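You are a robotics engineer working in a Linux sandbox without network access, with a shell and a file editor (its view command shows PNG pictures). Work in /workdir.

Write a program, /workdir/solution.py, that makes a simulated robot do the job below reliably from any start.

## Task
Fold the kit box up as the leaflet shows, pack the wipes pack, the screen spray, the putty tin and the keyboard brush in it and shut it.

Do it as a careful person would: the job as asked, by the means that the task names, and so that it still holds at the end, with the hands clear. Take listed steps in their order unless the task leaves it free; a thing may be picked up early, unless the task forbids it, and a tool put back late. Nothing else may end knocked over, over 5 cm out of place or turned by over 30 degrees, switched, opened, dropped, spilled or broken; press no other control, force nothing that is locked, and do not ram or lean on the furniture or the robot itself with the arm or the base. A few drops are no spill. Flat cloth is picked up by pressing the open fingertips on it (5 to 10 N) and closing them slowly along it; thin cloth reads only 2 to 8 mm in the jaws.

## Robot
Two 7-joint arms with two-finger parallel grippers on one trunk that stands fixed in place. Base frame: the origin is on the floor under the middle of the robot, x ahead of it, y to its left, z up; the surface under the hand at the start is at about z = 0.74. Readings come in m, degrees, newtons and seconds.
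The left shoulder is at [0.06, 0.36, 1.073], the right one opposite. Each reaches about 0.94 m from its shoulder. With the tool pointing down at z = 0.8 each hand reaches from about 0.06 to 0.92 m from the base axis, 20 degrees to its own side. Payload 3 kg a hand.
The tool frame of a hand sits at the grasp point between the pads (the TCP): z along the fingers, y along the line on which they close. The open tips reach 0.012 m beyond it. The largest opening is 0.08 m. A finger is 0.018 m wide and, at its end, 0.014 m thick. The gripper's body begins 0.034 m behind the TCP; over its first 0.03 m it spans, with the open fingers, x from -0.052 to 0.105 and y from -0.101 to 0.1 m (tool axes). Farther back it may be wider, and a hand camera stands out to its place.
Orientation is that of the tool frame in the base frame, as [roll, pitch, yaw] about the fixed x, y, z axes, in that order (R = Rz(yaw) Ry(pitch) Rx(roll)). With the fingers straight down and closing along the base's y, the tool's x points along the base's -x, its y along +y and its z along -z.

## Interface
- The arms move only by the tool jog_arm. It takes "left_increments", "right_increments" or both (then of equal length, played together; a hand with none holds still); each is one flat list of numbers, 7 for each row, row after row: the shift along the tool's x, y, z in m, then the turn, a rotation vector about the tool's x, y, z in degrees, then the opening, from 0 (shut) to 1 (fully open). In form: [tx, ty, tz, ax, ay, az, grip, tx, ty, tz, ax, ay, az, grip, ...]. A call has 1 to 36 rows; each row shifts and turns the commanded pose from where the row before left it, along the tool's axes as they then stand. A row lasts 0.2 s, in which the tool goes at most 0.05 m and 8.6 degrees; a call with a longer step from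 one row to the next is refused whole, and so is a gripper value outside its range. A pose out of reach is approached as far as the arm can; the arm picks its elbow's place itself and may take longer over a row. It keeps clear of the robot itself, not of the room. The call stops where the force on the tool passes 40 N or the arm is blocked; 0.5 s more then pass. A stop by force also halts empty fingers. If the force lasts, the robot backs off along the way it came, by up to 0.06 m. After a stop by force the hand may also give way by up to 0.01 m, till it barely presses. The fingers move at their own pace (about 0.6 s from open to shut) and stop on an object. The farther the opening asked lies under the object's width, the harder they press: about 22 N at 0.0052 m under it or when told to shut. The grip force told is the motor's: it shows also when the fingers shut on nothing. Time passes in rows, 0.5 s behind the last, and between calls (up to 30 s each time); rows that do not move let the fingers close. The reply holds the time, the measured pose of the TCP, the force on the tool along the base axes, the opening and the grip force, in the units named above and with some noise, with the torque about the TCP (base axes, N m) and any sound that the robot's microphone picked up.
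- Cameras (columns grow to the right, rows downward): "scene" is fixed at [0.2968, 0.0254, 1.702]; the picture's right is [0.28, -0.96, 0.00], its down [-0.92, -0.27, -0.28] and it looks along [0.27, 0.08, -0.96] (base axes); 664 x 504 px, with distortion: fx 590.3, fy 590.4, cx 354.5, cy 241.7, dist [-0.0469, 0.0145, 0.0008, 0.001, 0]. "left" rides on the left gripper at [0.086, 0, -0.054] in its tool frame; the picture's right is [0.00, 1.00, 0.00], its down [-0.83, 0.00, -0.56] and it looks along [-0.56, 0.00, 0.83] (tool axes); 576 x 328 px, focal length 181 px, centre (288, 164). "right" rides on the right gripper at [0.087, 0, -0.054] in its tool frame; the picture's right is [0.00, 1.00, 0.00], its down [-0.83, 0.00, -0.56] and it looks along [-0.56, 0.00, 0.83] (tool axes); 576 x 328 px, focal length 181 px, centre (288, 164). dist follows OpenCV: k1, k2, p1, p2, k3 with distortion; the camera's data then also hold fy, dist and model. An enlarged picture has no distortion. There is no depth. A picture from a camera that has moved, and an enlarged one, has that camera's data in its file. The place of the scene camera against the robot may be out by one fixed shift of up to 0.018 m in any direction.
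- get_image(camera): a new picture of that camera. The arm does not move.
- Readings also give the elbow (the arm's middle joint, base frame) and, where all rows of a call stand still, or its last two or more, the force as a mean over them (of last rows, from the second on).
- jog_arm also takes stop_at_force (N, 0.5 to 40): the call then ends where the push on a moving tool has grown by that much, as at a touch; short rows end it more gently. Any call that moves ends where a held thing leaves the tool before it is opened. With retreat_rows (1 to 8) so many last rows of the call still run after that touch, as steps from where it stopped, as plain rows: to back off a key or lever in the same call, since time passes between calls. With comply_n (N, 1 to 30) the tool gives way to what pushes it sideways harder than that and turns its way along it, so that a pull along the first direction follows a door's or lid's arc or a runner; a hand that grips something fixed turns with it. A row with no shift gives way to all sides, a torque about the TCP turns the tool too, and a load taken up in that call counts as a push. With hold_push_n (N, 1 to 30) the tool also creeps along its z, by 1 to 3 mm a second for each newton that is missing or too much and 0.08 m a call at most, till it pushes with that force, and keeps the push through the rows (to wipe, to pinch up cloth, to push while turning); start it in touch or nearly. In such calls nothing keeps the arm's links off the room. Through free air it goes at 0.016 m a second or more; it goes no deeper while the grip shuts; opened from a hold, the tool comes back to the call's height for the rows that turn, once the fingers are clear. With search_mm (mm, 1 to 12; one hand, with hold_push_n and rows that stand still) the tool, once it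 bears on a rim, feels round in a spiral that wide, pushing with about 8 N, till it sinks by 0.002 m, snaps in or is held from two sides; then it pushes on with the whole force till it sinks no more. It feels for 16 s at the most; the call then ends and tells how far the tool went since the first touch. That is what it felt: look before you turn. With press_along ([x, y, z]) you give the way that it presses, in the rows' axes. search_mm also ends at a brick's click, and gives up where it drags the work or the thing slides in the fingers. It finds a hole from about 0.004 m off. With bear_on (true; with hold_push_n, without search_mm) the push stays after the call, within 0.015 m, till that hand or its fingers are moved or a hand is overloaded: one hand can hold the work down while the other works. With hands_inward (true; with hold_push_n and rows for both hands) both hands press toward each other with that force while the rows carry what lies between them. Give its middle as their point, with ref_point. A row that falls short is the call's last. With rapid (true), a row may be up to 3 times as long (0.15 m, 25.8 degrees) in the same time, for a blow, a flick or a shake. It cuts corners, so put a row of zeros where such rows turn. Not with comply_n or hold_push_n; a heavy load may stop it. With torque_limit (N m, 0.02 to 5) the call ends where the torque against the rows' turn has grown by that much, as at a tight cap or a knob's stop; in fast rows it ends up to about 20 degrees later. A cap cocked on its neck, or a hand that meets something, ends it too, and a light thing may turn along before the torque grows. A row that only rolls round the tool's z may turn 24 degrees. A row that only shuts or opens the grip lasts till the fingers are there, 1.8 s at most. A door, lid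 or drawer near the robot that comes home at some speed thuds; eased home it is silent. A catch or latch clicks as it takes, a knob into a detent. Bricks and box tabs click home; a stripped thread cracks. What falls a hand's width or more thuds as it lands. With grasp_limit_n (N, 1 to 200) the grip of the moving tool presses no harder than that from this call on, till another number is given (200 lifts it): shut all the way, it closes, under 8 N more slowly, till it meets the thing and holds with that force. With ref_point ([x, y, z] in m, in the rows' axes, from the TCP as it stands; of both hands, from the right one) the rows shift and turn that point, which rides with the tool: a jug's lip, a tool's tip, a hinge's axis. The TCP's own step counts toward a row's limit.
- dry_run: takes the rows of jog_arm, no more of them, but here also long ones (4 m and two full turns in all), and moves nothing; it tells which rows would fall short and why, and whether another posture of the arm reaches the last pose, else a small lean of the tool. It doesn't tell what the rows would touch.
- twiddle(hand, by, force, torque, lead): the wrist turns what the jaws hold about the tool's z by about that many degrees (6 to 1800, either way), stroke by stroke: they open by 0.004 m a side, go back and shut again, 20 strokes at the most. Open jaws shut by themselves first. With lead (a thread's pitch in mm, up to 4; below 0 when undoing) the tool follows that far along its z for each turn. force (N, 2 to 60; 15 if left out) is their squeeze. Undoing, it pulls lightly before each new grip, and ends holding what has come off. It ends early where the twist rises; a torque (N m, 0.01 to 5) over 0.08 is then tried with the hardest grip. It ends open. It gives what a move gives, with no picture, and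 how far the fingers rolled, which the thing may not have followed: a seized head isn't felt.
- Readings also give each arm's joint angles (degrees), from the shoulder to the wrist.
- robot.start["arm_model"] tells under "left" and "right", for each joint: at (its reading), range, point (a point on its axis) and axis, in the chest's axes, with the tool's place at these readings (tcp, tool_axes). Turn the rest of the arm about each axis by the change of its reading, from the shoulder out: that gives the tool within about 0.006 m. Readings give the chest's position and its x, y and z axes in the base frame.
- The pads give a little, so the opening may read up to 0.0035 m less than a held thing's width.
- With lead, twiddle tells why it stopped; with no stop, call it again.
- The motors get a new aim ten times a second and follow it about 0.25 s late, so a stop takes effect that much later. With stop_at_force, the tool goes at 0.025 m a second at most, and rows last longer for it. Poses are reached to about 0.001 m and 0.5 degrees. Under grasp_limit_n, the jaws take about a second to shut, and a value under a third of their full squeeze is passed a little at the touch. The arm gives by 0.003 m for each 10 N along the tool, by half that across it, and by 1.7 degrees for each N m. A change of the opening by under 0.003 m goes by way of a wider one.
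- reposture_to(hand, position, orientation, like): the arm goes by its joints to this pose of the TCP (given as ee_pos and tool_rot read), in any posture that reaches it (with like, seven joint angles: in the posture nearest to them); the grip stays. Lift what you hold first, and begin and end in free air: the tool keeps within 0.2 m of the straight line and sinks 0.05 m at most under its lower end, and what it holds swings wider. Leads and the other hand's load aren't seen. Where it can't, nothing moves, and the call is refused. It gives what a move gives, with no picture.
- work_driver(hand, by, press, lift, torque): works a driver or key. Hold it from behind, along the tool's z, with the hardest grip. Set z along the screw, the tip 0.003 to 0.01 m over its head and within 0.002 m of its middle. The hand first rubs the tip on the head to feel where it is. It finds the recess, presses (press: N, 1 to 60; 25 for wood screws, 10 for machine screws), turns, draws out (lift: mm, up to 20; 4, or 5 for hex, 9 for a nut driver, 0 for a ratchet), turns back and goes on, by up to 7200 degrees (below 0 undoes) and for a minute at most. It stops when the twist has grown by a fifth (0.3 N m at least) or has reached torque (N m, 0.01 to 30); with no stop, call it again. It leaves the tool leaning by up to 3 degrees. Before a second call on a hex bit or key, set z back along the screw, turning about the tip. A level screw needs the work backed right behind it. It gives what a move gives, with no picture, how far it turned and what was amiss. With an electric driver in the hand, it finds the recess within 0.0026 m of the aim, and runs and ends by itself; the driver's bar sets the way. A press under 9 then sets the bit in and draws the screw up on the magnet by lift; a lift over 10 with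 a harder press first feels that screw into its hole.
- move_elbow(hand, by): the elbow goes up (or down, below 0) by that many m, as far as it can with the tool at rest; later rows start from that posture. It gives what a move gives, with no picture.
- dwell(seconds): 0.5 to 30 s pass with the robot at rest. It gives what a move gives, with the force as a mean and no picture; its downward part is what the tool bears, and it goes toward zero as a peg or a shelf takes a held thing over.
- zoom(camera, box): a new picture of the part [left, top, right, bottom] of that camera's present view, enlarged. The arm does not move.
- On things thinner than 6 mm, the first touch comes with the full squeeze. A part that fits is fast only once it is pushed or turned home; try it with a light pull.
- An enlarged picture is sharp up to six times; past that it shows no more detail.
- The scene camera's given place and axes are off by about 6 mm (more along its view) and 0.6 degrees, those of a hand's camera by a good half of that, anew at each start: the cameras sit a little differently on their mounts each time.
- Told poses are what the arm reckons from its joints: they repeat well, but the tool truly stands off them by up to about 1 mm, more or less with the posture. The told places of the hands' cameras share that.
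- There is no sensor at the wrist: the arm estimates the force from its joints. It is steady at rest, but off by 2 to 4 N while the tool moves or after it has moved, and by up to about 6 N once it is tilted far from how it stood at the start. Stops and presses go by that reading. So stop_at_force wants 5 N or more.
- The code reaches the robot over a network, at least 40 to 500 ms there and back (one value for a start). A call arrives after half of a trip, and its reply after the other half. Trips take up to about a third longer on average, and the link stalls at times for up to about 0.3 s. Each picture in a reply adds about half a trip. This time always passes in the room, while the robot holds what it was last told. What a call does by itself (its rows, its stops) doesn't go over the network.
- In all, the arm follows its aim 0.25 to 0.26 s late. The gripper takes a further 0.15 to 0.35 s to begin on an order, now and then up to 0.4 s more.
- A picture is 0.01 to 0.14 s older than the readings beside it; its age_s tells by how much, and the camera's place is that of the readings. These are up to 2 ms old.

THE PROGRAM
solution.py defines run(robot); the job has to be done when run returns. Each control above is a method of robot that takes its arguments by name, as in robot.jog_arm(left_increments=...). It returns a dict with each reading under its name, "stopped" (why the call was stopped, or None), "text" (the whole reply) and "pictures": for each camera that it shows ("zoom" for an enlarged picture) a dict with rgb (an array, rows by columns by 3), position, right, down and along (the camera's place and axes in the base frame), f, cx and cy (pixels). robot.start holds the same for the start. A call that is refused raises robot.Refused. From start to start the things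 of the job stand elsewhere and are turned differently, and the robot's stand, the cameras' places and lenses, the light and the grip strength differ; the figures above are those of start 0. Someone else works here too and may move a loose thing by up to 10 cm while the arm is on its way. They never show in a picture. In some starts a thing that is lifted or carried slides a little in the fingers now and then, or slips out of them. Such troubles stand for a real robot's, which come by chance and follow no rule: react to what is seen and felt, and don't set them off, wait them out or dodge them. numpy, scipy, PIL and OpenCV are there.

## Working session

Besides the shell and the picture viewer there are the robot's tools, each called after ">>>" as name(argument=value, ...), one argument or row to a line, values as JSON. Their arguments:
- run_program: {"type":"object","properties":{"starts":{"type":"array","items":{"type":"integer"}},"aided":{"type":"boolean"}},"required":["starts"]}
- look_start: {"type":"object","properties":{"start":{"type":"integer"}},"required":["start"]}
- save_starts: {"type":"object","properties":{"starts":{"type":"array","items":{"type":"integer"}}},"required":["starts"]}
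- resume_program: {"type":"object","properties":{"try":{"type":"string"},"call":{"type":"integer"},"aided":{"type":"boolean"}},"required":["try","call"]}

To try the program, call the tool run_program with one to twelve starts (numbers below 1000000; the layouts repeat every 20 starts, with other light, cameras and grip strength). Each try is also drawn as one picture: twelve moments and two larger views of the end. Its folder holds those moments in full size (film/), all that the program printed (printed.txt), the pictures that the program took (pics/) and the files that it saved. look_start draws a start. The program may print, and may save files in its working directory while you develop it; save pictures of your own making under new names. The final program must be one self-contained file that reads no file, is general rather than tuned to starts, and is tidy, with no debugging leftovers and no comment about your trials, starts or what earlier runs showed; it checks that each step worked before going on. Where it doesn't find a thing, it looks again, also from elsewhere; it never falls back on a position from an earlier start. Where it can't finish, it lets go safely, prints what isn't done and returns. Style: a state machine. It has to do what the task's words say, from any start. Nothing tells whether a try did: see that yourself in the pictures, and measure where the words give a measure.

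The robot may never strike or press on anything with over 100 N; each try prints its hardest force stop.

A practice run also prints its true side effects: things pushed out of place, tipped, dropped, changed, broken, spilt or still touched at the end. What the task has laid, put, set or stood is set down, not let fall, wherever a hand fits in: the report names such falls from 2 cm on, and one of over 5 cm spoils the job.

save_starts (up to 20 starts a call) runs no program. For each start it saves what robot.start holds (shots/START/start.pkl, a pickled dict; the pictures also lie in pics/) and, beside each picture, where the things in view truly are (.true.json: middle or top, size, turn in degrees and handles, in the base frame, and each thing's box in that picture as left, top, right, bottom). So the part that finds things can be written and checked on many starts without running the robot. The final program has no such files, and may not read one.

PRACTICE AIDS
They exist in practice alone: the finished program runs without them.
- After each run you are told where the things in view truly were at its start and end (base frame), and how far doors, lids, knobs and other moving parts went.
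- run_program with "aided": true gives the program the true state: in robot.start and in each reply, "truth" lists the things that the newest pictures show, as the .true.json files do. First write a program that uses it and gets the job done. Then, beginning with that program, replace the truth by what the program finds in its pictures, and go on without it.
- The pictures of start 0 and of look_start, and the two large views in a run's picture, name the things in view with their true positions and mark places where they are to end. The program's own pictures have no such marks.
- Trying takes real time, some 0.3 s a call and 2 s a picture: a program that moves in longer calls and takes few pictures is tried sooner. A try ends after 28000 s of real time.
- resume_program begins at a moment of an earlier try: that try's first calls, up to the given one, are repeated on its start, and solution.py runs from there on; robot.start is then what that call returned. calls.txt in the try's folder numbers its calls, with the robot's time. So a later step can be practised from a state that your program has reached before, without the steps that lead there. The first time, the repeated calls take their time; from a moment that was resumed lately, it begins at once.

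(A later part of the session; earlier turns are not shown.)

>>> run_program(
  starts=[122,123,124,125,126,127,128,129,130,132,133,136],
  aided=true,
)

```text
start 122: the program ran to its end; ended at 646 s after 423 calls; force stops 0; side effects: kit wipes was dropped, not set down; wipes pack was let fall 5 cm into its place; screen spray was let fall 3 cm into its place; picture: runs/111_start122/film.png
truly, at the start (base frame, m): kit box middle [0.528, 0.044, 0.741], turned 30.0 degrees; wipes pack middle [0.736, 0.197, 0.75], turned 42.0 degrees; kit box inside top [0.527, 0.046, 0.743], turned 30.0 degrees; screen spray middle [0.747, 0.323, 0.75], turned 133.0 degrees; putty tin middle [0.744, -0.018, 0.75], turned 27.0 degrees; keyboard brush middle [0.758, 0.065, 0.749], turned -41.0 degrees; kit box lid middle [0.421, 0.228, 0.741], turned to -0.0 degrees (shut 90.0, open 0.0); kit box right lid wing middle [0.5, 0.277, 0.741], turned to 0.0 degrees (shut 90.0, open 0.0); kit box lid flap middle [0.371, 0.313, 0.741], turned to 0.0 degrees (shut 90.0, open 0.0); kit box back wall middle [0.473, 0.138, 0.741], turned to -0.0 degrees (shut 90.0, open 0.0); kit box right back ear middle [0.563, 0.19, 0.741], turned to 0.0 degrees (shut 90.0, open 0.0); kit box inner wall middle [0.611, -0.098, 0.741], turned to 0.0 degrees (shut 90.0, open 0.0); kit box left lid wing middle [0.339, 0.183, 0.741], turned to 0.0 degrees (shut 90.0, open 0.0); kit box wall top middle [0.597, -0.074, 0.741], turned to -0.0 degrees (shut 90.0, open 0.0); kit box front wall middle [0.583, -0.05, 0.741], turned to -0.0 degrees (shut 90.0, open 0.0); kit box right front ear middle [0.673, 0.001, 0.741], turned to -0.0 degrees (shut 90.0, open 0.0)
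truly, at the end (base frame, m): kit box middle [0.482, -0.036, 0.741], turned 0.0 degrees; wipes pack middle [0.451, -0.059, 0.753], turned -1.0 degrees; kit box inside top [0.482, -0.035, 0.743], turned 0.0 degrees; screen spray middle [0.521, 0.013, 0.774], turned 90.0 degrees; putty tin middle [0.744, -0.018, 0.75], turned 27.0 degrees; keyboard brush middle [0.758, 0.065, 0.749], turned -41.0 degrees; kit box right back ear middle [0.533, 0.045, 0.765], turned to 88.5 degrees (shut 90.0, open 0.0); kit box right side middle [0.56, -0.036, 0.766], turned to 91.6 degrees (shut 90.0, open 0.0); kit box right lid wing middle [0.556, 0.16, 0.813], turned to 91.8 degrees (shut 90.0, open 0.0); kit box left back ear middle [0.43, 0.045, 0.766], turned to 88.4 degrees (shut 90.0, open 0.0); kit box back wall middle [0.482, 0.07, 0.752], turned to 24.3 degrees (shut 90.0, open 0.0); kit box wall top middle [0.482, -0.117, 0.791], turned to 87.8 degrees (shut 90.0, open 0.0); kit box lid middle [0.482, 0.165, 0.794], turned to 0.1 degrees (shut 90.0, open 0.0); kit box left side middle [0.403, -0.036, 0.766], turned to 89.1 degrees (shut 90.0, open 0.0); kit box inner wall middle [0.482, -0.113, 0.767], turned to 91.4 degrees (shut 90.0, open 0.0); kit box front wall middle [0.482, -0.121, 0.766], turned to 89.4 degrees (shut 90.0, open 0.0)
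truly, parts that move: kit box lid turns from 90 (shut) to 0 (open) degrees: -0 at the start, -1.8 to 15.6 on the way, 0.1 at the end; kit box right lid wing turns from 90 (shut) to 0 (open) degrees: 0 at the start, -0.1 to 172 on the way, 91.8 at the end; kit box lid flap turns from 90 (shut) to 0 (open) degrees: 0 at the start, 0 to 172 on the way, 97.8 at the end; kit box back wall turns from 90 (shut) to 0 (open) degrees: -0 at the start, -10.5 to 66.5 on the way, 24.3 at the end; kit box right back ear turns from 90 (shut) to 0 (open) degrees: 0 at the start, -54.5 to 172 on the way, 88.5 at the end; kit box inner wall turns from 90 (shut) to 0 (open) degrees: 0 at the start, 0 to 108.4 on the way, 91.4 at the end; kit box left lid wing turns from 90 (shut) to 0 (open) degrees: 0 at the start, 0 to 89.2 on the way, 44.9 at the end; kit box wall top turns from 90 (shut) to 0 (open) degrees: -0 at the start, -0 to 96.9 on the way, 87.8 at the end
start lid flaps: the front wall slid out of the fingers
pack thing: dropped
pack thing: dropped
pick thing: a finger landed on something beside the screen spray
pick thing: a finger landed on something beside the screen spray
pick thing: a finger landed on something beside the screen spray
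pick thing: a finger landed on something beside the screen spray
pick thing: a finger landed on something beside the screen spray
not done: pick thing and the steps after it
TROUBLE start_lid_flaps the front wall slid out of the fingers
TROUBLE-DROP wp [13. -2. 80.] (array([12., -4., 13.]), 0, 0)
TROUBLE pack_thing dropped
TROUBLE-DROP ss [63. 49. 80.] (array([54., 48., 39.]), 89, 50)
TROUBLE pack_thing dropped
TROUBLE pick_thing a finger landed on something beside the screen spray
TROUBLE pick_thing a finger landed on something beside the screen spray
TROUBLE pick_thing a finger landed on something beside the screen spray
TROUBLE pick_thing a finger landed on something beside the screen spray
TROUBLE pick_thing a finger landed on something beside the screen spray
su0 pb15 ssw15 fsw51 ffe65 sfw83 rfw100 lfw105 mr120 fbe136 slf155! ts169 mr172 fbe177 slf190 clf238(gap17) rbw262 pt281 pt293! ts298 cp301 pt304 pt315 cp323 pt326 pt338! ts343 cp346 pt349! ts359 cp362 pt365! ts375 cp378 pt381! ts391 cp394 pt397! ts407 cp410 pt413!

start 123: the program ran to its end; ended at 611 s after 391 calls; force stops 0; side effects: none; picture: runs/111_start123/film.png
truly, at the start (base frame, m): kit box middle [0.422, -0.013, 0.741], turned 18.0 degrees; wipes pack middle [0.614, 0.031, 0.75], turned 116.0 degrees; kit box inside top [0.421, -0.011, 0.743], turned 18.0 degrees; screen spray middle [0.608, 0.134, 0.75], turned -77.0 degrees; putty tin middle [0.513, -0.254, 0.75], turned 88.0 degrees; keyboard brush middle [0.638, -0.227, 0.749], turned -102.0 degrees; kit box inner wall middle [0.473, -0.169, 0.741], turned to 0.0 degrees (shut 90.0, open 0.0); kit box wall top middle [0.465, -0.143, 0.741], turned to -0.0 degrees (shut 90.0, open 0.0); kit box front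 wall middle [0.456, -0.116, 0.741], turned to -0.0 degrees (shut 90.0, open 0.0); folded teal t-shirt middle [0.464, -0.479, 0.769], turned -89.0 degrees; kit box right front ear middle [0.555, -0.085, 0.741], turned to -0.0 degrees (shut 90.0, open 0.0); folded teal t-shirt middle [0.469, -0.472, 0.75], turned -91.0 degrees; kit box right back ear middle [0.487, 0.122, 0.741], turned to 0.0 degrees (shut 90.0, open 0.0); kit box right lid wing middle [0.444, 0.221, 0.741], turned to 0.0 degrees (shut 90.0, open 0.0); kit box left front ear middle [0.358, -0.15, 0.741], turned to -0.0 degrees (shut 90.0, open 0.0); box leaflet middle [0.812, 0.033, 0.873], turned -93.0 degrees
truly, at the end (base frame, m): kit box middle [0.425, -0.114, 0.741], turned 5.0 degrees; wipes pack middle [0.396, -0.14, 0.753], turned -175.0 degrees; kit box inside top [0.425, -0.113, 0.743], turned 5.0 degrees; screen spray middle [0.397, -0.079, 0.753], turned -85.0 degrees; putty tin middle [0.465, -0.081, 0.753], turned 101.0 degrees; keyboard brush middle [0.461, -0.139, 0.752], turned -175.0 degrees; kit box lid flap middle [0.403, 0.131, 0.868], turned to 97.7 degrees (shut 90.0, open 0.0); kit box lid middle [0.408, 0.077, 0.81], turned to -1.0 degrees (shut 90.0, open 0.0); kit box right lid wing middle [0.482, 0.076, 0.828], turned to 92.1 degrees (shut 90.0, open 0.0); kit box left lid wing middle [0.321, 0.064, 0.824], turned to 46.5 degrees (shut 90.0, open 0.0); kit box wall top middle [0.433, -0.195, 0.791], turned to 88.4 degrees (shut 90.0, open 0.0); kit box inner wall middle [0.432, -0.191, 0.767], turned to 90.7 degrees (shut 90.0, open 0.0); kit box front wall middle [0.433, -0.198, 0.766], turned to 89.4 degrees (shut 90.0, open 0.0); kit box right side middle [0.504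, -0.107, 0.766], turned to 89.2 degrees (shut 90.0, open 0.0); kit box left side middle [0.346, -0.122, 0.766], turned to 89.2 degrees (shut 90.0, open 0.0); kit box back wall middle [0.416, -0.01, 0.755], turned to 33.1 degrees (shut 90.0, open 0.0)
truly, parts that move: kit box inner wall turns from 90 (shut) to 0 (open) degrees: 0 at the start, 0 to 109.5 on the way, 90.7 at the end; kit box wall top turns from 90 (shut) to 0 (open) degrees: -0 at the start, -0 to 97.3 on the way, 88.4 at the end; kit box front wall turns from 90 (shut) to 0 (open) degrees: -0 at the start, -0 to 90.5 on the way, 89.4 at the end; kit box right front ear turns from 90 (shut) to 0 (open) degrees: -0 at the start, -36.2 to 140 on the way, 89.6 at the end; kit box right back ear turns from 90 (shut) to 0 (open) degrees: 0 at the start, -36.7 to 171.2 on the way, 84.2 at the end; kit box right lid wing turns from 90 (shut) to 0 (open) degrees: 0 at the start, -0.1 to 172 on the way, 92.1 at the end; kit box left front ear turns from 90 (shut) to 0 (open) degrees: -0 at the start, -38.6 to 138.6 on the way, 89.6 at the end; kit box lid flap turns from 90 (shut) to 0 (open) degrees: 0 at the start, -0.1 to 172 on the way, 97.7 at the end
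pack thing: dropped
pack thing: dropped
TROUBLE-DROP ss [ 32.  86. 192.] (array([25., 15., 13.]), 80, 0)
TROUBLE pack_thing dropped
TROUBLE-DROP pt [ 63. -79.  80.] (array([ 66., -59.,  62.]), 77, 3)
TROUBLE pack_thing dropped
su0 pb15 ssw15 fsw53 ffe67 sfw85 rfw101 lfw106 mr125 fbe141 slf160 clf209(gap18) rbw231 pt250 pt262 cp270 pt273 pt285! ts290 cp293 pt296 pt308 cp316 pt319 pt331! ts339 cp342 pt345 pt357 cp365 pt368 pt380 cp388

start 124: the program ran to its end; ended at 770 s after 426 calls; force stops 0; side effects: kit spray was dropped, not set down; kit brush was dropped, not set down; screen spray was let fall 12 cm into its place; keyboard brush was let fall 6 cm into its place; picture: runs/111_start124/film.png
truly, at the start (base frame, m): kit box middle [0.556, -0.033, 0.741], turned 25.0 degrees; wipes pack middle [0.774, 0.111, 0.75], turned 108.0 degrees; kit box inside top [0.556, -0.031, 0.743], turned 25.0 degrees; screen spray middle [0.63, 0.227, 0.75], turned -128.0 degrees; putty tin middle [0.828, -0.188, 0.75], turned -162.0 degrees; keyboard brush middle [0.752, -0.04, 0.749], turned 124.0 degrees; kit box right lid wing middle [0.55, 0.202, 0.741], turned to 0.0 degrees (shut 90.0, open 0.0); kit box lid flap middle [0.425, 0.249, 0.741], turned to 0.0 degrees (shut 90.0, open 0.0); kit box lid middle [0.467, 0.16, 0.741], turned to -0.0 degrees (shut 90.0, open 0.0); kit box left front ear middle [0.509, -0.176, 0.741], turned to -0.0 degrees (shut 90.0, open 0.0); kit box right back ear middle [0.604, 0.109, 0.741], turned to 0.0 degrees (shut 90.0, open 0.0); kit box left side middle [0.462, -0.076, 0.741], turned to 0.0 degrees (shut 90.0, open 0.0); kit box back wall middle [0.51, 0.066, 0.741], turned to -0.0 degrees (shut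 90.0, open 0.0); kit box left lid wing middle [0.381, 0.123, 0.741], turned to 0.0 degrees (shut 90.0, open 0.0); kit box front wall middle [0.602, -0.131, 0.741], turned to -0.0 degrees (shut 90.0, open 0.0); kit box wall top middle [0.614, -0.156, 0.741], turned to -0.0 degrees (shut 90.0, open 0.0)
truly, at the end (base frame, m): kit box middle [0.512, -0.133, 0.741], turned 1.0 degrees; wipes pack middle [0.48, -0.155, 0.753], turned -179.0 degrees; kit box inside top [0.512, -0.131, 0.743], turned 1.0 degrees; screen spray middle [0.489, -0.096, 0.753], turned -89.0 degrees; putty tin middle [0.553, -0.101, 0.753], turned -177.0 degrees; keyboard brush middle [0.546, -0.163, 0.752], turned 1.0 degrees; kit box lid flap middle [0.509, 0.112, 0.869], turned to 98.1 degrees (shut 90.0, open 0.0); kit box lid middle [0.51, 0.059, 0.811], turned to -1.0 degrees (shut 90.0, open 0.0); kit box right lid wing middle [0.584, 0.052, 0.829], turned to 92.8 degrees (shut 90.0, open 0.0); kit box left lid wing middle [0.422, 0.053, 0.824], turned to 45.3 degrees (shut 90.0, open 0.0); kit box wall top middle [0.513, -0.214, 0.791], turned to 87.7 degrees (shut 90.0, open 0.0); kit box inner wall middle [0.513, -0.21, 0.767], turned to 91.5 degrees (shut 90.0, open 0.0); kit box front wall middle [0.513, -0.217, 0.766], turned to 89.4 degrees (shut 90.0, open 0.0); kit box right side middle [0.591, -0.132, 0.766], turned to 89.1 degrees (shut 90.0, open 0.0); kit box left side middle [0.433, -0.134, 0.766], turned to 89.1 degrees (shut 90.0, open 0.0); kit box back wall middle [0.511, -0.028, 0.755], turned to 33.7 degrees (shut 90.0, open 0.0)
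truly, parts that move: kit box right lid wing turns from 90 (shut) to 0 (open) degrees: 0 at the start, -0.1 to 172 on the way, 92.8 at the end; kit box lid flap turns from 90 (shut) to 0 (open) degrees: 0 at the start, -0.2 to 172 on the way, 98.1 at the end; kit box lid turns from 90 (shut) to 0 (open) degrees: -0 at the start, -2.8 to 12.5 on the way, -1 at the end; kit box left front ear turns from 90 (shut) to 0 (open) degrees: -0 at the start, -41.4 to 137.3 on the way, 89.6 at the end; kit box right back ear turns from 90 (shut) to 0 (open) degrees: 0 at the start, -37.5 to 172 on the way, 84.1 at the end; kit box left side turns from 90 (shut) to 0 (open) degrees: 0 at the start, -0.1 to 151.6 on the way, 89.1 at the end; kit box back wall turns from 90 (shut) to 0 (open) degrees: -0 at the start, -7.5 to 88.5 on the way, 33.7 at the end; kit box left lid wing turns from 90 (shut) to 0 (open) degrees: 0 at the start, 0 to 89.4 on the way, 45.3 at the end
pack thing: dropped
pack thing: dropped
pick thing: a finger landed on something beside the keyboard brush
pick thing: a finger landed on something beside the keyboard brush
TROUBLE-DROP ss [-24.  37. 125.] (array([-23.,  37.,  13.]), 89, 0)
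TROUBLE pack_thing dropped
TROUBLE-DROP kb [ 46. -22.  80.] (array([ 41., -24.,  12.]), 5, 0)
TROUBLE pack_thing dropped
TROUBLE pick_thing a finger landed on something beside the keyboard brush
TROUBLE pick_thing a finger landed on something beside the keyboard brush
su0 pb15 ssw15 fsw55 ffe69 sfw87 rfw105 lfw110 mr135 fbe151 slf170 clf219(gap18) rbw243 pt263 pt275 cp283 pt286 pt302! ts307 cp310 pt313 pt338 cp346 pt349 pt361! ts366 cp369 pt372! ts382 cp385 pt388! ts398 cp401 pt404 pt415 cp423

start 125: the program ran to its end; ended at 763 s after 475 calls; force stops 0; side effects: putty tin was let fall 4 cm into its place; picture: runs/111_start125/film.png
truly, at the start (base frame, m): kit box middle [0.416, -0.025, 0.741], turned -18.0 degrees; wipes pack middle [0.655, 0.117, 0.75], turned 100.0 degrees; kit box inside top [0.417, -0.023, 0.743], turned -18.0 degrees; screen spray middle [0.666, 0.242, 0.75], turned -11.0 degrees; putty tin middle [0.603, -0.117, 0.75], turned -88.0 degrees; keyboard brush middle [0.681, -0.043, 0.749], turned 9.0 degrees; kit box lid flap middle [0.51, 0.272, 0.741], turned to 0.0 degrees (shut 90.0, open 0.0); kit box right lid wing middle [0.57, 0.152, 0.741], turned to 0.0 degrees (shut 90.0, open 0.0); kit box lid middle [0.48, 0.177, 0.741], turned to 0.0 degrees (shut 90.0, open 0.0); kit box left lid wing middle [0.392, 0.209, 0.741], turned to 0.0 degrees (shut 90.0, open 0.0); kit box right back ear middle [0.548, 0.047, 0.741], turned to 0.0 degrees (shut 90.0, open 0.0); kit box back wall middle [0.449, 0.079, 0.741], turned to -0.0 degrees (shut 90.0, open 0.0); kit box right front ear middle [0.482, -0.161, 0.741], turned to -0.0 degrees (shut 90.0, open 0.0); kit box left back ear middle [0.35, 0.109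, 0.741], turned to 0.0 degrees (shut 90.0, open 0.0); folded teal t-shirt middle [0.514, -0.479, 0.769], turned -89.0 degrees; kit box right side middle [0.515, -0.056, 0.741], turned to -0.0 degrees (shut 90.0, open 0.0)
truly, at the end (base frame, m): kit box middle [0.427, -0.117, 0.741], turned -1.0 degrees; wipes pack middle [0.396, -0.141, 0.753], turned 179.0 degrees; kit box inside top [0.427, -0.115, 0.743], turned -1.0 degrees; screen spray middle [0.401, -0.079, 0.753], turned 89.0 degrees; putty tin middle [0.519, -0.099, 0.762], turned -91.0 degrees; keyboard brush middle [0.681, -0.043, 0.749], turned 9.0 degrees; kit box wall top middle [0.426, -0.198, 0.791], turned to 87.2 degrees (shut 90.0, open 0.0); kit box lid flap middle [0.432, 0.129, 0.868], turned to 98.3 degrees (shut 90.0, open 0.0); kit box front wall middle [0.425, -0.201, 0.766], turned to 89.4 degrees (shut 90.0, open 0.0); kit box inner wall middle [0.426, -0.194, 0.767], turned to 91.9 degrees (shut 90.0, open 0.0); folded teal t-shirt middle [0.514, -0.479, 0.769], turned -89.0 degrees; folded teal t-shirt middle [0.519, -0.472, 0.75], turned -91.0 degrees; kit box right side middle [0.506, -0.118, 0.766], turned to 89.3 degrees (shut 90.0, open 0.0); kit box lid middle [0.431, 0.075, 0.811], turned to -1.0 degrees (shut 90.0, open 0.0); kit box right lid wing middle [0.504, 0.066, 0.829], turned to 92.6 degrees (shut 90.0, open 0.0); kit box left side middle [0.348, -0.115, 0.766], turned to 89.1 degrees (shut 90.0, open 0.0)
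truly, parts that move: kit box lid flap turns from 90 (shut) to 0 (open) degrees: 0 at the start, 0 to 172 on the way, 98.3 at the end; kit box right lid wing turns from 90 (shut) to 0 (open) degrees: 0 at the start, 0 to 172 on the way, 92.6 at the end; kit box lid turns from 90 (shut) to 0 (open) degrees: 0 at the start, -3.1 to 13.1 on the way, -1 at the end; kit box left lid wing turns from 90 (shut) to 0 (open) degrees: 0 at the start, -0.1 to 90.4 on the way, 46.1 at the end; kit box right back ear turns from 90 (shut) to 0 (open) degrees: 0 at the start, -36.1 to 167.6 on the way, 87.3 at the end; kit box back wall turns from 90 (shut) to 0 (open) degrees: -0 at the start, -8.4 to 88.6 on the way, 33.4 at the end; kit box right front ear turns from 90 (shut) to 0 (open) degrees: -0 at the start, -35.6 to 136.6 on the way, 89.6 at the end; kit box left back ear turns from 90 (shut) to 0 (open) degrees: 0 at the start, -37.5 to 172 on the way, 84 at the end
pack thing: dropped
pack thing: dropped
pick thing: not found: putty tin
pick thing: not found: putty tin
pick thing: not found: putty tin
pick thing: not found: putty tin
pick thing: not found: putty tin
not done: pick thing and the steps after it
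TROUBLE-DROP wp [36.  9. 80.] (array([22.,  2., 13.]), 0, 0)
TROUBLE pack_thing dropped
TROUBLE-DROP pt [86. 22. 80.] (array([93., 20., 22.]), -90, 91)
TROUBLE pack_thing dropped
TROUBLE pick_thing not found: putty tin
TROUBLE pick_thing not found: putty tin
TROUBLE pick_thing not found: putty tin
TROUBLE pick_thing not found: putty tin
TROUBLE pick_thing not found: putty tin
su0 pb15 ssw27 fsw62 ffe76 sfw94 rfw114 lfw120 mr139 fbe158 slf177 clf227(gap17) rbw251 pt270 pt282! ts287 cp290 pt293 pt305 cp313 pt316 pt332 cp340 pt343 pt355! ts360 cp363 pt366! ts383 cp386 pt389! ts406 cp409 pt412! ts429 cp432 pt435! ts452 cp455 pt458!

start 126: the program ran to its end; ended at 741 s after 533 calls; force stops 2, the hardest at 40 N; side effects: putty tin was let fall 4 cm into its place; picture: runs/111_start126/film.png
truly, at the start (base frame, m): kit box middle [0.437, 0.152, 0.741], turned -19.0 degrees; wipes pack middle [0.673, 0.162, 0.75], turned -25.0 degrees; kit box inside top [0.437, 0.153, 0.743], turned -19.0 degrees; screen spray middle [0.684, 0.267, 0.75], turned -118.0 degrees; putty tin middle [0.668, -0.069, 0.75], turned -42.0 degrees; keyboard brush middle [0.586, 0.046, 0.749], turned 2.0 degrees; kit box right lid wing middle [0.595, 0.325, 0.741], turned to 0.0 degrees (shut 90.0, open 0.0); kit box lid middle [0.505, 0.353, 0.741], turned to -0.0 degrees (shut 90.0, open 0.0); kit box lid flap middle [0.538, 0.446, 0.741], turned to -0.0 degrees (shut 90.0, open 0.0); kit box right back ear middle [0.57, 0.221, 0.741], turned to 0.0 degrees (shut 90.0, open 0.0); folded teal t-shirt middle [0.514, -0.379, 0.769], turned -89.0 degrees; kit box back wall middle [0.472, 0.255, 0.741], turned to -0.0 degrees (shut 90.0, open 0.0); kit box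 left lid wing middle [0.418, 0.386, 0.741], turned to 0.0 degrees (shut 90.0, open 0.0); folded teal t-shirt middle [0.519, -0.372, 0.75], turned -91.0 degrees; kit box right front ear middle [0.499, 0.014, 0.741], turned to -0.0 degrees (shut 90.0, open 0.0); kit box left back ear middle [0.374, 0.288, 0.741], turned to 0.0 degrees (shut 90.0, open 0.0)
truly, at the end (base frame, m): kit box middle [0.46, 0.177, 0.741], turned 10.0 degrees; wipes pack middle [0.434, 0.15, 0.753], turned 10.0 degrees; kit box inside top [0.459, 0.179, 0.743], turned 10.0 degrees; screen spray middle [0.43, 0.21, 0.753], turned -80.0 degrees; putty tin middle [0.494, 0.215, 0.753], turned -47.0 degrees; keyboard brush middle [0.551, 0.007, 0.77], turned -77.0 degrees; kit box right lid wing middle [0.501, 0.372, 0.828], turned to 91.9 degrees (shut 90.0, open 0.0); kit box lid flap middle [0.418, 0.42, 0.868], turned to 97.6 degrees (shut 90.0, open 0.0); kit box lid middle [0.427, 0.367, 0.81], turned to -1.2 degrees (shut 90.0, open 0.0); folded teal t-shirt middle [0.514, -0.379, 0.769], turned -89.0 degrees; kit box left lid wing middle [0.341, 0.347, 0.823], turned to 45.4 degrees (shut 90.0, open 0.0); kit box right back ear middle [0.497, 0.266, 0.766], turned to 89.0 degrees (shut 90.0, open 0.0); kit box back wall middle [0.442, 0.28, 0.755], turned to 33.2 degrees (shut 90.0, open 0.0); folded teal t-shirt middle [0.519, -0.372, 0.75], turned -91.0 degrees; kit box left back ear middle [0.394, 0.25, 0.766], turned to 85.0 degrees (shut 90.0, open 0.0); kit box right side middle [0.538, 0.191, 0.766], turned to 89.2 degrees (shut 90.0, open 0.0)
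truly, parts that move: kit box right lid wing turns from 90 (shut) to 0 (open) degrees: 0 at the start, 0 to 172 on the way, 91.9 at the end; kit box lid turns from 90 (shut) to 0 (open) degrees: -0 at the start, -3.2 to 14.8 on the way, -1.2 at the end; kit box lid flap turns from 90 (shut) to 0 (open) degrees: -0 at the start, -0.4 to 172 on the way, 97.6 at the end; kit box right back ear turns from 90 (shut) to 0 (open) degrees: 0 at the start, -38.9 to 172 on the way, 89 at the end; kit box back wall turns from 90 (shut) to 0 (open) degrees: -0 at the start, -9.2 to 88.6 on the way, 33.2 at the end; kit box left lid wing turns from 90 (shut) to 0 (open) degrees: 0 at the start, 0 to 90.4 on the way, 45.4 at the end; kit box right front ear turns from 90 (shut) to 0 (open) degrees: -0 at the start, -38.4 to 140.2 on the way, 89.6 at the end; kit box left back ear turns from 90 (shut) to 0 (open) degrees: 0 at the start, -43.3 to 172 on the way, 85 at the end
start front wall: a move ended early: stopped in row 3 (left hand): the force on the tool passed its limit at 40 N (the readings are from after the stop); the commanded pose is now the measured one
pack thing: dropped
pack thing: dropped
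pick thing: not found: keyboard brush
pick thing: not found: keyboard brush
pick thing: not found: keyboard brush
pick thing: not found: keyboard brush
pick thing: not found: keyboard brush
not done: pick thing and the steps after it
TROUBLE start_front_wall a move ended early: stopped in row 3 (left hand): the force on the tool passed its limit at 40 N (the readings are from after the stop); the commanded pose is now the measured one
TROUBLE-DROP pt [41. 30. 80.] (array([39., 32., 13.]), -57, 0)
TROUBLE pack_thing dropped
TROUBLE-DROP kb [95. -5. 80.] (array([98., -5., 31.]), -37, 71)
TROUBLE pack_thing dropped
TROUBLE pick_thing not found: keyboard brush
TROUBLE pick_thing not found: keyboard brush
TROUBLE pick_thing not found: keyboard brush
TROUBLE pick_thing not found: keyboard brush
TROUBLE pick_thing not found: keyboard brush
su0 pb15 ssw27 fsw62 ffe76 sfw95! ts104 sfw107 rfw134 lfw140 mr153 fbe172 slf192 clf241(gap17) rbw264 pt283 pt295 cp303 pt306 pt318 cp326 pt329 pt341! ts346 cp349 pt352 cw355 cp374 pt377 pt389! ts394 cp397 pt400 cw403 cp421 pt424! ts441 cp444 pt447! ts464 cp467 pt470! ts487 cp490 pt493! ts510 cp513 pt516!

start 127: the program ran to its end; ended at 707 s after 439 calls; force stops 0; side effects: putty tin was let fall 4 cm into its place; picture: runs/111_start127/film.png
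truly, at the start (base frame, m): kit box middle [0.516, -0.04, 0.741], turned 22.0 degrees; wipes pack middle [0.726, -0.031, 0.75], turned 154.0 degrees; kit box inside top [0.516, -0.038, 0.743], turned 22.0 degrees; screen spray middle [0.737, 0.121, 0.75], turned 179.0 degrees; putty tin middle [0.727, -0.116, 0.75], turned 95.0 degrees; keyboard brush middle [0.732, -0.187, 0.749], turned 143.0 degrees; kit box right lid wing middle [0.522, 0.195, 0.741], turned to 0.0 degrees (shut 90.0, open 0.0); kit box right back ear middle [0.572, 0.099, 0.741], turned to 0.0 degrees (shut 90.0, open 0.0); kit box lid middle [0.437, 0.157, 0.741], turned to 0.0 degrees (shut 90.0, open 0.0); kit box lid flap middle [0.399, 0.248, 0.741], turned to 0.0 degrees (shut 90.0, open 0.0); kit box inner wall middle [0.578, -0.192, 0.741], turned to 0.0 degrees (shut 90.0, open 0.0); kit box wall top middle [0.568, -0.166, 0.741], turned to -0.0 degrees (shut 90.0, open 0.0); kit box back wall middle [0.476, 0.061, 0.741], turned to -0.0 degrees (shut 90.0, open 0.0); kit box left front ear middle [0.462, -0.181, 0.741], turned to -0.0 degrees (shut 90.0, open 0.0); kit box front wall middle [0.557, -0.141, 0.741], turned to -0.0 degrees (shut 90.0, open 0.0); kit box right side middle [0.613, -0.001, 0.741], turned to -0.0 degrees (shut 90.0, open 0.0)
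truly, at the end (base frame, m): kit box middle [0.52, -0.078, 0.741], turned -1.0 degrees; wipes pack middle [0.488, -0.099, 0.753], turned 179.0 degrees; kit box inside top [0.52, -0.076, 0.743], turned -1.0 degrees; screen spray middle [0.496, -0.039, 0.753], turned -91.0 degrees; putty tin middle [0.612, -0.072, 0.762], turned 89.0 degrees; keyboard brush middle [0.732, -0.187, 0.749], turned 143.0 degrees; kit box lid flap middle [0.525, 0.182, 0.846], turned to 98.0 degrees (shut 90.0, open 0.0); kit box wall top middle [0.519, -0.159, 0.791], turned to 88.4 degrees (shut 90.0, open 0.0); kit box front wall middle [0.519, -0.162, 0.766], turned to 89.4 degrees (shut 90.0, open 0.0); kit box inner wall middle [0.519, -0.155, 0.767], turned to 90.8 degrees (shut 90.0, open 0.0); kit box lid middle [0.524, 0.122, 0.796], turned to 0.8 degrees (shut 90.0, open 0.0); kit box right lid wing middle [0.597, 0.116, 0.814], turned to 92.5 degrees (shut 90.0, open 0.0); folded teal t-shirt middle [0.564, -0.529, 0.769], turned -89.0 degrees; kit box left lid wing middle [0.436, 0.121, 0.809], turned to 45.1 degrees (shut 90.0, open 0.0); folded teal t-shirt middle [0.569, -0.523, 0.75], turned -91.0 degrees; kit box right side middle [0.599, -0.079, 0.766], turned to 90.0 degrees (shut 90.0, open 0.0)
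truly, parts that move: kit box right lid wing turns from 90 (shut) to 0 (open) degrees: 0 at the start, 0 to 172 on the way, 92.5 at the end; kit box right back ear turns from 90 (shut) to 0 (open) degrees: 0 at the start, -36.7 to 169.8 on the way, 88 at the end; kit box lid turns from 90 (shut) to 0 (open) degrees: 0 at the start, -1 to 16 on the way, 0.8 at the end; kit box lid flap turns from 90 (shut) to 0 (open) degrees: 0 at the start, -0.1 to 172 on the way, 98 at the end; kit box inner wall turns from 90 (shut) to 0 (open) degrees: 0 at the start, 0 to 108.9 on the way, 90.8 at the end; kit box wall top turns from 90 (shut) to 0 (open) degrees: -0 at the start, -0 to 97.2 on the way, 88.4 at the end; kit box back wall turns from 90 (shut) to 0 (open) degrees: -0 at the start, -9.9 to 66.2 on the way, 24.5 at the end; kit box left front ear turns from 90 (shut) to 0 (open) degrees: -0 at the start, -41.2 to 140.8 on the way, 89.6 at the end
pack thing: dropped
pick thing: not found: putty tin
pick thing: not found: putty tin
pick thing: not found: putty tin
pick thing: not found: putty tin
pick thing: not found: putty tin
not done: pick thing and the steps after it
TROUBLE-DROP pt [83. 14. 80.] (array([92.,  7., 22.]), -90, 89)
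TROUBLE pack_thing dropped
TROUBLE pick_thing not found: putty tin
TROUBLE pick_thing not found: putty tin
TROUBLE pick_thing not found: putty tin
TROUBLE pick_thing not found: putty tin
TROUBLE pick_thing not found: putty tin
su0 pb15 ssw15 fsw64 ffe78 sfw96 rfw113 lfw118 mr133 fbe149 slf168 clf216(gap18) rbw241 pt261 pt273 cp281 pt284 pt296 cp304 pt307 pt319! ts324 cp327 pt330! ts347 cp350 pt353! ts370 cp373 pt376! ts393 cp396 pt399! ts416 cp419 pt422!

start 128: the program ran to its end; ended at 610 s after 369 calls; force stops 0; side effects: kit wipes was dropped, not set down; wipes pack was let fall 5 cm into its place; picture: runs/111_start128/film.png
truly, at the start (base frame, m): kit box middle [0.433, -0.017, 0.741], turned 15.0 degrees; wipes pack middle [0.66, 0.134, 0.75], turned 96.0 degrees; kit box inside top [0.432, -0.015, 0.743], turned 15.0 degrees; screen spray middle [0.61, 0.242, 0.75], turned 168.0 degrees; putty tin middle [0.66, -0.122, 0.75], turned -165.0 degrees; keyboard brush middle [0.652, 0.004, 0.749], turned -122.0 degrees; kit box right lid wing middle [0.466, 0.216, 0.741], turned to 0.0 degrees (shut 90.0, open 0.0); kit box lid middle [0.376, 0.188, 0.741], turned to -0.0 degrees (shut 90.0, open 0.0); kit box lid flap middle [0.35, 0.283, 0.741], turned to 0.0 degrees (shut 90.0, open 0.0); kit box right back ear middle [0.504, 0.115, 0.741], turned to 0.0 degrees (shut 90.0, open 0.0); kit box right front ear middle [0.561, -0.095, 0.741], turned to -0.0 degrees (shut 90.0, open 0.0); kit box inner wall middle [0.476, -0.175, 0.741], turned to 0.0 degrees (shut 90.0, open 0.0); kit box back wall middle [0.404, 0.088, 0.741], turned to -0.0 degrees (shut 90.0, open 0.0); kit box wall top middle [0.469, -0.149, 0.741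], turned to -0.0 degrees (shut 90.0, open 0.0); folded teal t-shirt middle [0.514, -0.429, 0.769], turned -89.0 degrees; kit box left lid wing middle [0.285, 0.166, 0.741], turned to 0.0 degrees (shut 90.0, open 0.0)
truly, at the end (base frame, m): kit box middle [0.435, -0.135, 0.741], turned 0.0 degrees; wipes pack middle [0.403, -0.157, 0.753], turned 179.0 degrees; kit box inside top [0.435, -0.133, 0.743], turned 0.0 degrees; screen spray middle [0.413, -0.098, 0.753], turned -90.0 degrees; putty tin middle [0.476, -0.104, 0.753], turned 179.0 degrees; keyboard brush middle [0.469, -0.163, 0.752], turned -1.0 degrees; kit box lid flap middle [0.437, 0.11, 0.87], turned to 97.3 degrees (shut 90.0, open 0.0); kit box lid middle [0.436, 0.056, 0.812], turned to -1.1 degrees (shut 90.0, open 0.0); kit box right lid wing middle [0.51, 0.048, 0.829], turned to 92.0 degrees (shut 90.0, open 0.0); kit box left lid wing middle [0.349, 0.052, 0.825], turned to 46.2 degrees (shut 90.0, open 0.0); kit box wall top middle [0.435, -0.216, 0.791], turned to 87.7 degrees (shut 90.0, open 0.0); kit box inner wall middle [0.435, -0.212, 0.767], turned to 91.5 degrees (shut 90.0, open 0.0); kit box front wall middle [0.435, -0.219, 0.766], turned to 89.4 degrees (shut 90.0, open 0.0); kit box left side middle [0.356, -0.135, 0.766], turned to 89.1 degrees (shut 90.0, open 0.0); kit box right side middle [0.515, -0.136, 0.766], turned to 89.2 degrees (shut 90.0, open 0.0); kit box back wall middle [0.436, -0.031, 0.755], turned to 33.9 degrees (shut 90.0, open 0.0)
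truly, parts that move: kit box right lid wing turns from 90 (shut) to 0 (open) degrees: 0 at the start, 0 to 172 on the way, 92 at the end; kit box lid turns from 90 (shut) to 0 (open) degrees: -0 at the start, -2.6 to 10.2 on the way, -1.1 at the end; kit box lid flap turns from 90 (shut) to 0 (open) degrees: 0 at the start, 0 to 172 on the way, 97.3 at the end; kit box right back ear turns from 90 (shut) to 0 (open) degrees: 0 at the start, -37.6 to 167.7 on the way, 86.5 at the end; kit box right front ear turns from 90 (shut) to 0 (open) degrees: -0 at the start, -37 to 137.7 on the way, 89.6 at the end; kit box inner wall turns from 90 (shut) to 0 (open) degrees: 0 at the start, 0 to 107.1 on the way, 91.5 at the end; kit box back wall turns from 90 (shut) to 0 (open) degrees: -0 at the start, -5.6 to 88.4 on the way, 33.9 at the end; kit box wall top turns from 90 (shut) to 0 (open) degrees: -0 at the start, -0 to 95.8 on the way, 87.7 at the end
pack thing: dropped
pack thing: dropped
TROUBLE-DROP wp [-32. -22.  80.] (array([-28., -22.,  13.]), 0, 0)
TROUBLE pack_thing dropped
TROUBLE-DROP ss [-2. 39. 80.] (array([180., 372.,  10.]), -30, 0)
TROUBLE pack_thing dropped
su0 pb15 ssw15 fsw53 ffe67 sfw86 rfw103 lfw108 mr123 fbe139 slf159 clf209(gap18) rbw232 pt251 pt263! ts268 cp271 pt274 pt286! ts292 cp295 pt298 pt312 cp320 pt323 pt335 cp343 pt346 pt358 cp366

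start 129: the program ran to its end; ended at 698 s after 373 calls; force stops 0; side effects: kit wipes was dropped, not set down; kit spray was dropped, not set down; wipes pack was let fall 5 cm into its place; screen spray was let fall 6 cm into its place; picture: runs/111_start129/film.png
truly, at the start (base frame, m): kit box middle [0.545, -0.061, 0.741], turned 32.0 degrees; wipes pack middle [0.768, -0.113, 0.75], turned 76.0 degrees; kit box inside top [0.544, -0.059, 0.743], turned 32.0 degrees; screen spray middle [0.656, 0.221, 0.75], turned 176.0 degrees; putty tin middle [0.758, -0.241, 0.75], turned -95.0 degrees; keyboard brush middle [0.799, 0.189, 0.749], turned -65.0 degrees; kit box inner wall middle [0.631, -0.2, 0.741], turned to -0.0 degrees (shut 90.0, open 0.0); folded teal t-shirt middle [0.614, -0.479, 0.769], turned -89.0 degrees; kit box wall top middle [0.617, -0.177, 0.741], turned to -0.0 degrees (shut 90.0, open 0.0); kit box left front ear middle [0.515, -0.209, 0.741], turned to -0.0 degrees (shut 90.0, open 0.0); folded teal t-shirt middle [0.619, -0.473, 0.75], turned -91.0 degrees; kit box right lid wing middle [0.511, 0.172, 0.741], turned to 0.0 degrees (shut 90.0, open 0.0); kit box front wall middle [0.602, -0.153, 0.741], turned to -0.0 degrees (shut 90.0, open 0.0); kit box right back ear middle [0.576, 0.086, 0.741], turned to 0.0 degrees (shut 90.0, open 0.0); kit box lid middle [0.433, 0.12, 0.741], turned to -0.0 degrees (shut 90.0, open 0.0); kit box right front ear middle [0.691, -0.1, 0.741], turned to -0.0 degrees (shut 90.0, open 0.0)
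truly, at the end (base frame, m): kit box middle [0.515, -0.123, 0.741], turned 0.0 degrees; wipes pack middle [0.482, -0.145, 0.753], turned 0.0 degrees; kit box inside top [0.515, -0.121, 0.743], turned 0.0 degrees; screen spray middle [0.489, -0.084, 0.753], turned -91.0 degrees; putty tin middle [0.556, -0.092, 0.753], turned -112.0 degrees; keyboard brush middle [0.549, -0.151, 0.752], turned -1.0 degrees; kit box lid flap middle [0.517, 0.122, 0.869], turned to 98.1 degrees (shut 90.0, open 0.0); kit box lid middle [0.517, 0.069, 0.811], turned to -0.9 degrees (shut 90.0, open 0.0); kit box right lid wing middle [0.59, 0.061, 0.829], turned to 92.8 degrees (shut 90.0, open 0.0); kit box left lid wing middle [0.429, 0.065, 0.825], turned to 47.1 degrees (shut 90.0, open 0.0); kit box wall top middle [0.514, -0.204, 0.791], turned to 87.5 degrees (shut 90.0, open 0.0); kit box inner wall middle [0.514, -0.2, 0.767], turned to 91.7 degrees (shut 90.0, open 0.0); kit box front wall middle [0.514, -0.207, 0.766], turned to 89.4 degrees (shut 90.0, open 0.0); kit box left side middle [0.436, -0.122, 0.766], turned to 89.1 degrees (shut 90.0, open 0.0); kit box right side middle [0.594, -0.123, 0.766], turned to 89.5 degrees (shut 90.0, open 0.0); kit box back wall middle [0.516, -0.018, 0.755], turned to 33.5 degrees (shut 90.0, open 0.0)
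truly, parts that move: kit box inner wall turns from 90 (shut) to 0 (open) degrees: -0 at the start, -0 to 110.1 on the way, 91.7 at the end; kit box wall top turns from 90 (shut) to 0 (open) degrees: -0 at the start, -0 to 97.3 on the way, 87.5 at the end; kit box left front ear turns from 90 (shut) to 0 (open) degrees: -0 at the start, -40.8 to 140.6 on the way, 89.6 at the end; kit box right lid wing turns from 90 (shut) to 0 (open) degrees: 0 at the start, 0 to 172 on the way, 92.8 at the end; kit box front wall turns from 90 (shut) to 0 (open) degrees: -0 at the start, -0 to 90.5 on the way, 89.4 at the end; kit box right back ear turns from 90 (shut) to 0 (open) degrees: 0 at the start, -35.1 to 168.9 on the way, 84.7 at the end; kit box lid turns from 90 (shut) to 0 (open) degrees: -0 at the start, -3.5 to 11.9 on the way, -0.9 at the end; kit box right front ear turns from 90 (shut) to 0 (open) degrees: -0 at the start, -34.6 to 139.4 on the way, 89.6 at the end
pack thing: dropped
pack thing: dropped
TROUBLE-DROP wp [ -8. -19.  80.] (array([-19., -19.,  13.]), 4, 0)
TROUBLE pack_thing dropped
TROUBLE-DROP ss [-24.  37.  80.] (array([-26.,  38.,  13.]), -90, 0)
TROUBLE pack_thing dropped
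su0 pb15 ssw15 fsw53 ffe67 sfw86 rfw102 lfw107 mr127 fbe143 slf164 clf212(gap17) rbw236 pt255 pt267! ts272 cp275 pt278 pt289 cp297 pt300 pt316! ts321 cp324 pt327 pt339 cp347 pt350 pt362 cp370

start 130: the program ran to its end; ended at 733 s after 390 calls; force stops 0; side effects: none; picture: runs/111_start130/film.png
truly, at the start (base frame, m): kit box middle [0.39, -0.07, 0.741], turned 12.0 degrees; wipes pack middle [0.592, 0.093, 0.75], turned -163.0 degrees; kit box inside top [0.389, -0.068, 0.743], turned 12.0 degrees; screen spray middle [0.487, 0.263, 0.75], turned -12.0 degrees; putty tin middle [0.623, -0.226, 0.75], turned -169.0 degrees; keyboard brush middle [0.614, 0.019, 0.749], turned 170.0 degrees; kit box right front ear middle [0.514, -0.156, 0.741], turned to -0.0 degrees (shut 90.0, open 0.0); box leaflet middle [0.788, 0.071, 0.873], turned -93.0 degrees; kit box inner wall middle [0.424, -0.23, 0.741], turned to 0.0 degrees (shut 90.0, open 0.0); kit box wall top middle [0.418, -0.204, 0.741], turned to -0.0 degrees (shut 90.0, open 0.0); kit box front wall middle [0.412, -0.176, 0.741], turned to -0.0 degrees (shut 90.0, open 0.0); kit box right lid wing middle [0.436, 0.16, 0.741], turned to 0.0 degrees (shut 90.0, open 0.0); folded teal t-shirt middle [0.464, -0.479, 0.769], turned -89.0 degrees; kit box right back ear middle [0.468, 0.058, 0.741], turned to 0.0 degrees (shut 90.0, open 0.0); folded teal t-shirt middle [0.469, -0.473, 0.75], turned -91.0 degrees; kit box right side middle [0.491, -0.048, 0.741], turned to -0.0 degrees (shut 90.0, open 0.0)
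truly, at the end (base frame, m): kit box middle [0.43, -0.184, 0.741], turned 8.0 degrees; wipes pack middle [0.535, -0.145, 0.773], turned -174.0 degrees; kit box inside top [0.429, -0.183, 0.743], turned 8.0 degrees; screen spray middle [0.487, 0.263, 0.75], turned -12.0 degrees; putty tin middle [0.623, -0.226, 0.75], turned -169.0 degrees; keyboard brush middle [0.614, 0.019, 0.749], turned 170.0 degrees; kit box wall top middle [0.44, -0.265, 0.791], turned to 88.3 degrees (shut 90.0, open 0.0); kit box front wall middle [0.441, -0.268, 0.766], turned to 89.4 degrees (shut 90.0, open 0.0); kit box inner wall middle [0.44, -0.261, 0.767], turned to 90.9 degrees (shut 90.0, open 0.0); folded teal t-shirt middle [0.464, -0.479, 0.769], turned -89.0 degrees; folded teal t-shirt middle [0.469, -0.473, 0.75], turned -91.0 degrees; kit box left side middle [0.351, -0.195, 0.766], turned to 89.2 degrees (shut 90.0, open 0.0); kit box right side middle [0.508, -0.174, 0.766], turned to 89.9 degrees (shut 90.0, open 0.0); kit box lid flap middle [0.397, 0.057, 0.87], turned to 98.5 degrees (shut 90.0, open 0.0); kit box left back ear middle [0.368, -0.111, 0.766], turned to 90.7 degrees (shut 90.0, open 0.0); kit box right back ear middle [0.47, -0.097, 0.766], turned to 88.7 degrees (shut 90.0, open 0.0)
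truly, parts that move: kit box right front ear turns from 90 (shut) to 0 (open) degrees: -0 at the start, -38.3 to 136.3 on the way, 89.6 at the end; kit box inner wall turns from 90 (shut) to 0 (open) degrees: 0 at the start, 0 to 109.3 on the way, 90.9 at the end; kit box wall top turns from 90 (shut) to 0 (open) degrees: -0 at the start, -0 to 97.3 on the way, 88.3 at the end; kit box front wall turns from 90 (shut) to 0 (open) degrees: -0 at the start, -0 to 90.5 on the way, 89.4 at the end; kit box right lid wing turns from 90 (shut) to 0 (open) degrees: 0 at the start, -0.1 to 172 on the way, 93.2 at the end; kit box right back ear turns from 90 (shut) to 0 (open) degrees: 0 at the start, -38.8 to 169.1 on the way, 88.7 at the end; kit box right side turns from 90 (shut) to 0 (open) degrees: -0 at the start, -0 to 150.7 on the way, 89.9 at the end; kit box lid flap turns from 90 (shut) to 0 (open) degrees: 0 at the start, 0 to 172 on the way, 98.5 at the end
pack thing: dropped
pick thing: not found: wipes pack
pick thing: not found: wipes pack
pick thing: not found: wipes pack
pick thing: not found: wipes pack
pick thing: not found: wipes pack
not done: pick thing and the steps after it
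TROUBLE-DROP wp [83. 24. 80.] (array([110.,  25.,  33.]), -2, 49)
TROUBLE pack_thing dropped
TROUBLE pick_thing not found: wipes pack
TROUBLE pick_thing not found: wipes pack
TROUBLE pick_thing not found: wipes pack
TROUBLE pick_thing not found: wipes pack
TROUBLE pick_thing not found: wipes pack
su0 pb15 ssw28(gap14) fsw63 ffe77 sfw95 rfw112 lfw117 mr129 fbe145 slf166 clf215(gap18) rbw238 pt257 pt270! ts275 cp278 pt281! ts298 cp301 pt304! ts321 cp324 pt327! ts344 cp347 pt350! ts367 cp370 pt373!

start 132: the program ran to its end; ended at 639 s after 437 calls; force stops 1, the hardest at 40 N; side effects: none; picture: runs/111_start132/film.png
truly, at the start (base frame, m): kit box middle [0.458, 0.203, 0.741], turned 161.0 degrees; wipes pack middle [0.649, 0.096, 0.75], turned -141.0 degrees; kit box inside top [0.457, 0.202, 0.743], turned 161.0 degrees; screen spray middle [0.734, 0.301, 0.75], turned -113.0 degrees; putty tin middle [0.682, -0.079, 0.75], turned -61.0 degrees; keyboard brush middle [0.639, -0.175, 0.749], turned 162.0 degrees; kit box left lid wing middle [0.475, -0.031, 0.741], turned to 0.0 degrees (shut 90.0, open 0.0); kit box front wall middle [0.494, 0.306, 0.741], turned to -0.0 degrees (shut 90.0, open 0.0); kit box wall top middle [0.503, 0.332, 0.741], turned to -0.0 degrees (shut 90.0, open 0.0); kit box inner wall middle [0.512, 0.358, 0.741], turned to -0.0 degrees (shut 90.0, open 0.0); kit box right front ear middle [0.396, 0.341, 0.741], turned to -0.0 degrees (shut 90.0, open 0.0); kit box left back ear middle [0.52, 0.067, 0.741], turned to 0.0 degrees (shut 90.0, open 0.0); kit box lid middle [0.388, 0.003, 0.741], turned to 0.0 degrees (shut 90.0, open 0.0); kit box lid flap middle [0.355, -0.09, 0.741], turned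 to 0.0 degrees (shut 90.0, open 0.0); kit box left front ear middle [0.592, 0.273, 0.741], turned to -0.0 degrees (shut 90.0, open 0.0); kit box right side middle [0.36, 0.238, 0.741], turned to 0.0 degrees (shut 90.0, open 0.0)
truly, at the end (base frame, m): kit box middle [0.42, 0.122, 0.741], turned 179.0 degrees; wipes pack middle [0.388, 0.146, 0.753], turned 179.0 degrees; kit box inside top [0.42, 0.12, 0.743], turned 179.0 degrees; screen spray middle [0.73, 0.304, 0.781], turned -174.0 degrees; putty tin middle [0.682, -0.079, 0.75], turned -61.0 degrees; keyboard brush middle [0.639, -0.175, 0.749], turned 162.0 degrees; kit box wall top middle [0.422, 0.203, 0.791], turned to 87.6 degrees (shut 90.0, open 0.0); folded teal t-shirt middle [0.513, -0.43, 0.769], turned -88.0 degrees; kit box front wall middle [0.422, 0.206, 0.766], turned to 89.4 degrees (shut 90.0, open 0.0); kit box inner wall middle [0.422, 0.199, 0.767], turned to 91.5 degrees (shut 90.0, open 0.0); kit box lid flap middle [0.414, -0.122, 0.871], turned to 97.7 degrees (shut 90.0, open 0.0); folded teal t-shirt middle [0.519, -0.423, 0.75], turned -91.0 degrees; kit box left side middle [0.499, 0.12, 0.766], turned to 89.4 degrees (shut 90.0, open 0.0); kit box right side middle [0.341, 0.123, 0.766], turned to 89.1 degrees (shut 90.0, open 0.0); kit box lid middle [0.416, -0.069, 0.812], turned to -1.1 degrees (shut 90.0, open 0.0); kit box left lid wing middle [0.49, -0.063, 0.83], turned to 92.1 degrees (shut 90.0, open 0.0)
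truly, parts that move: kit box left lid wing turns from 90 (shut) to 0 (open) degrees: 0 at the start, -0.1 to 172 on the way, 92.1 at the end; kit box front wall turns from 90 (shut) to 0 (open) degrees: -0 at the start, -0 to 90.5 on the way, 89.4 at the end; kit box wall top turns from 90 (shut) to 0 (open) degrees: -0 at the start, -0 to 97.5 on the way, 87.6 at the end; kit box inner wall turns from 90 (shut) to 0 (open) degrees: -0 at the start, -0.1 to 110.8 on the way, 91.5 at the end; kit box right front ear turns from 90 (shut) to 0 (open) degrees: -0 at the start, -41.3 to 139.8 on the way, 89.6 at the end; kit box left back ear turns from 90 (shut) to 0 (open) degrees: 0 at the start, -35.6 to 171.4 on the way, 88.6 at the end; kit box lid turns from 90 (shut) to 0 (open) degrees: 0 at the start, -1.7 to 9.8 on the way, -1.1 at the end; kit box lid flap turns from 90 (shut) to 0 (open) degrees: 0 at the start, 0 to 172 on the way, 97.7 at the end
pack thing: dropped
pick thing: not found: screen spray
pick thing: not found: screen spray
pick thing: not found: screen spray
pick thing: not found: screen spray
pick thing: not found: screen spray
not done: pick thing and the steps after it
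TROUBLE-DROP ss [ 74. -29.  80.] (array([ 48., -15.,  45.]), 25, 91)
TROUBLE pack_thing dropped
TROUBLE pick_thing not found: screen spray
TROUBLE pick_thing not found: screen spray
TROUBLE pick_thing not found: screen spray
TROUBLE pick_thing not found: screen spray
TROUBLE pick_thing not found: screen spray
su0 pb15 ssw38 fsw74 ffe88 sfw106 rfw124 lfw129 mr152 fbe168 slf187 clf236(gap19) rbw259 pt278 pt291 cp299 pt302 pt314! ts322 cp325 pt328! ts345 cp348 pt351! ts368 cp371 pt374! ts391 cp394 pt397! ts414 cp417 pt420!

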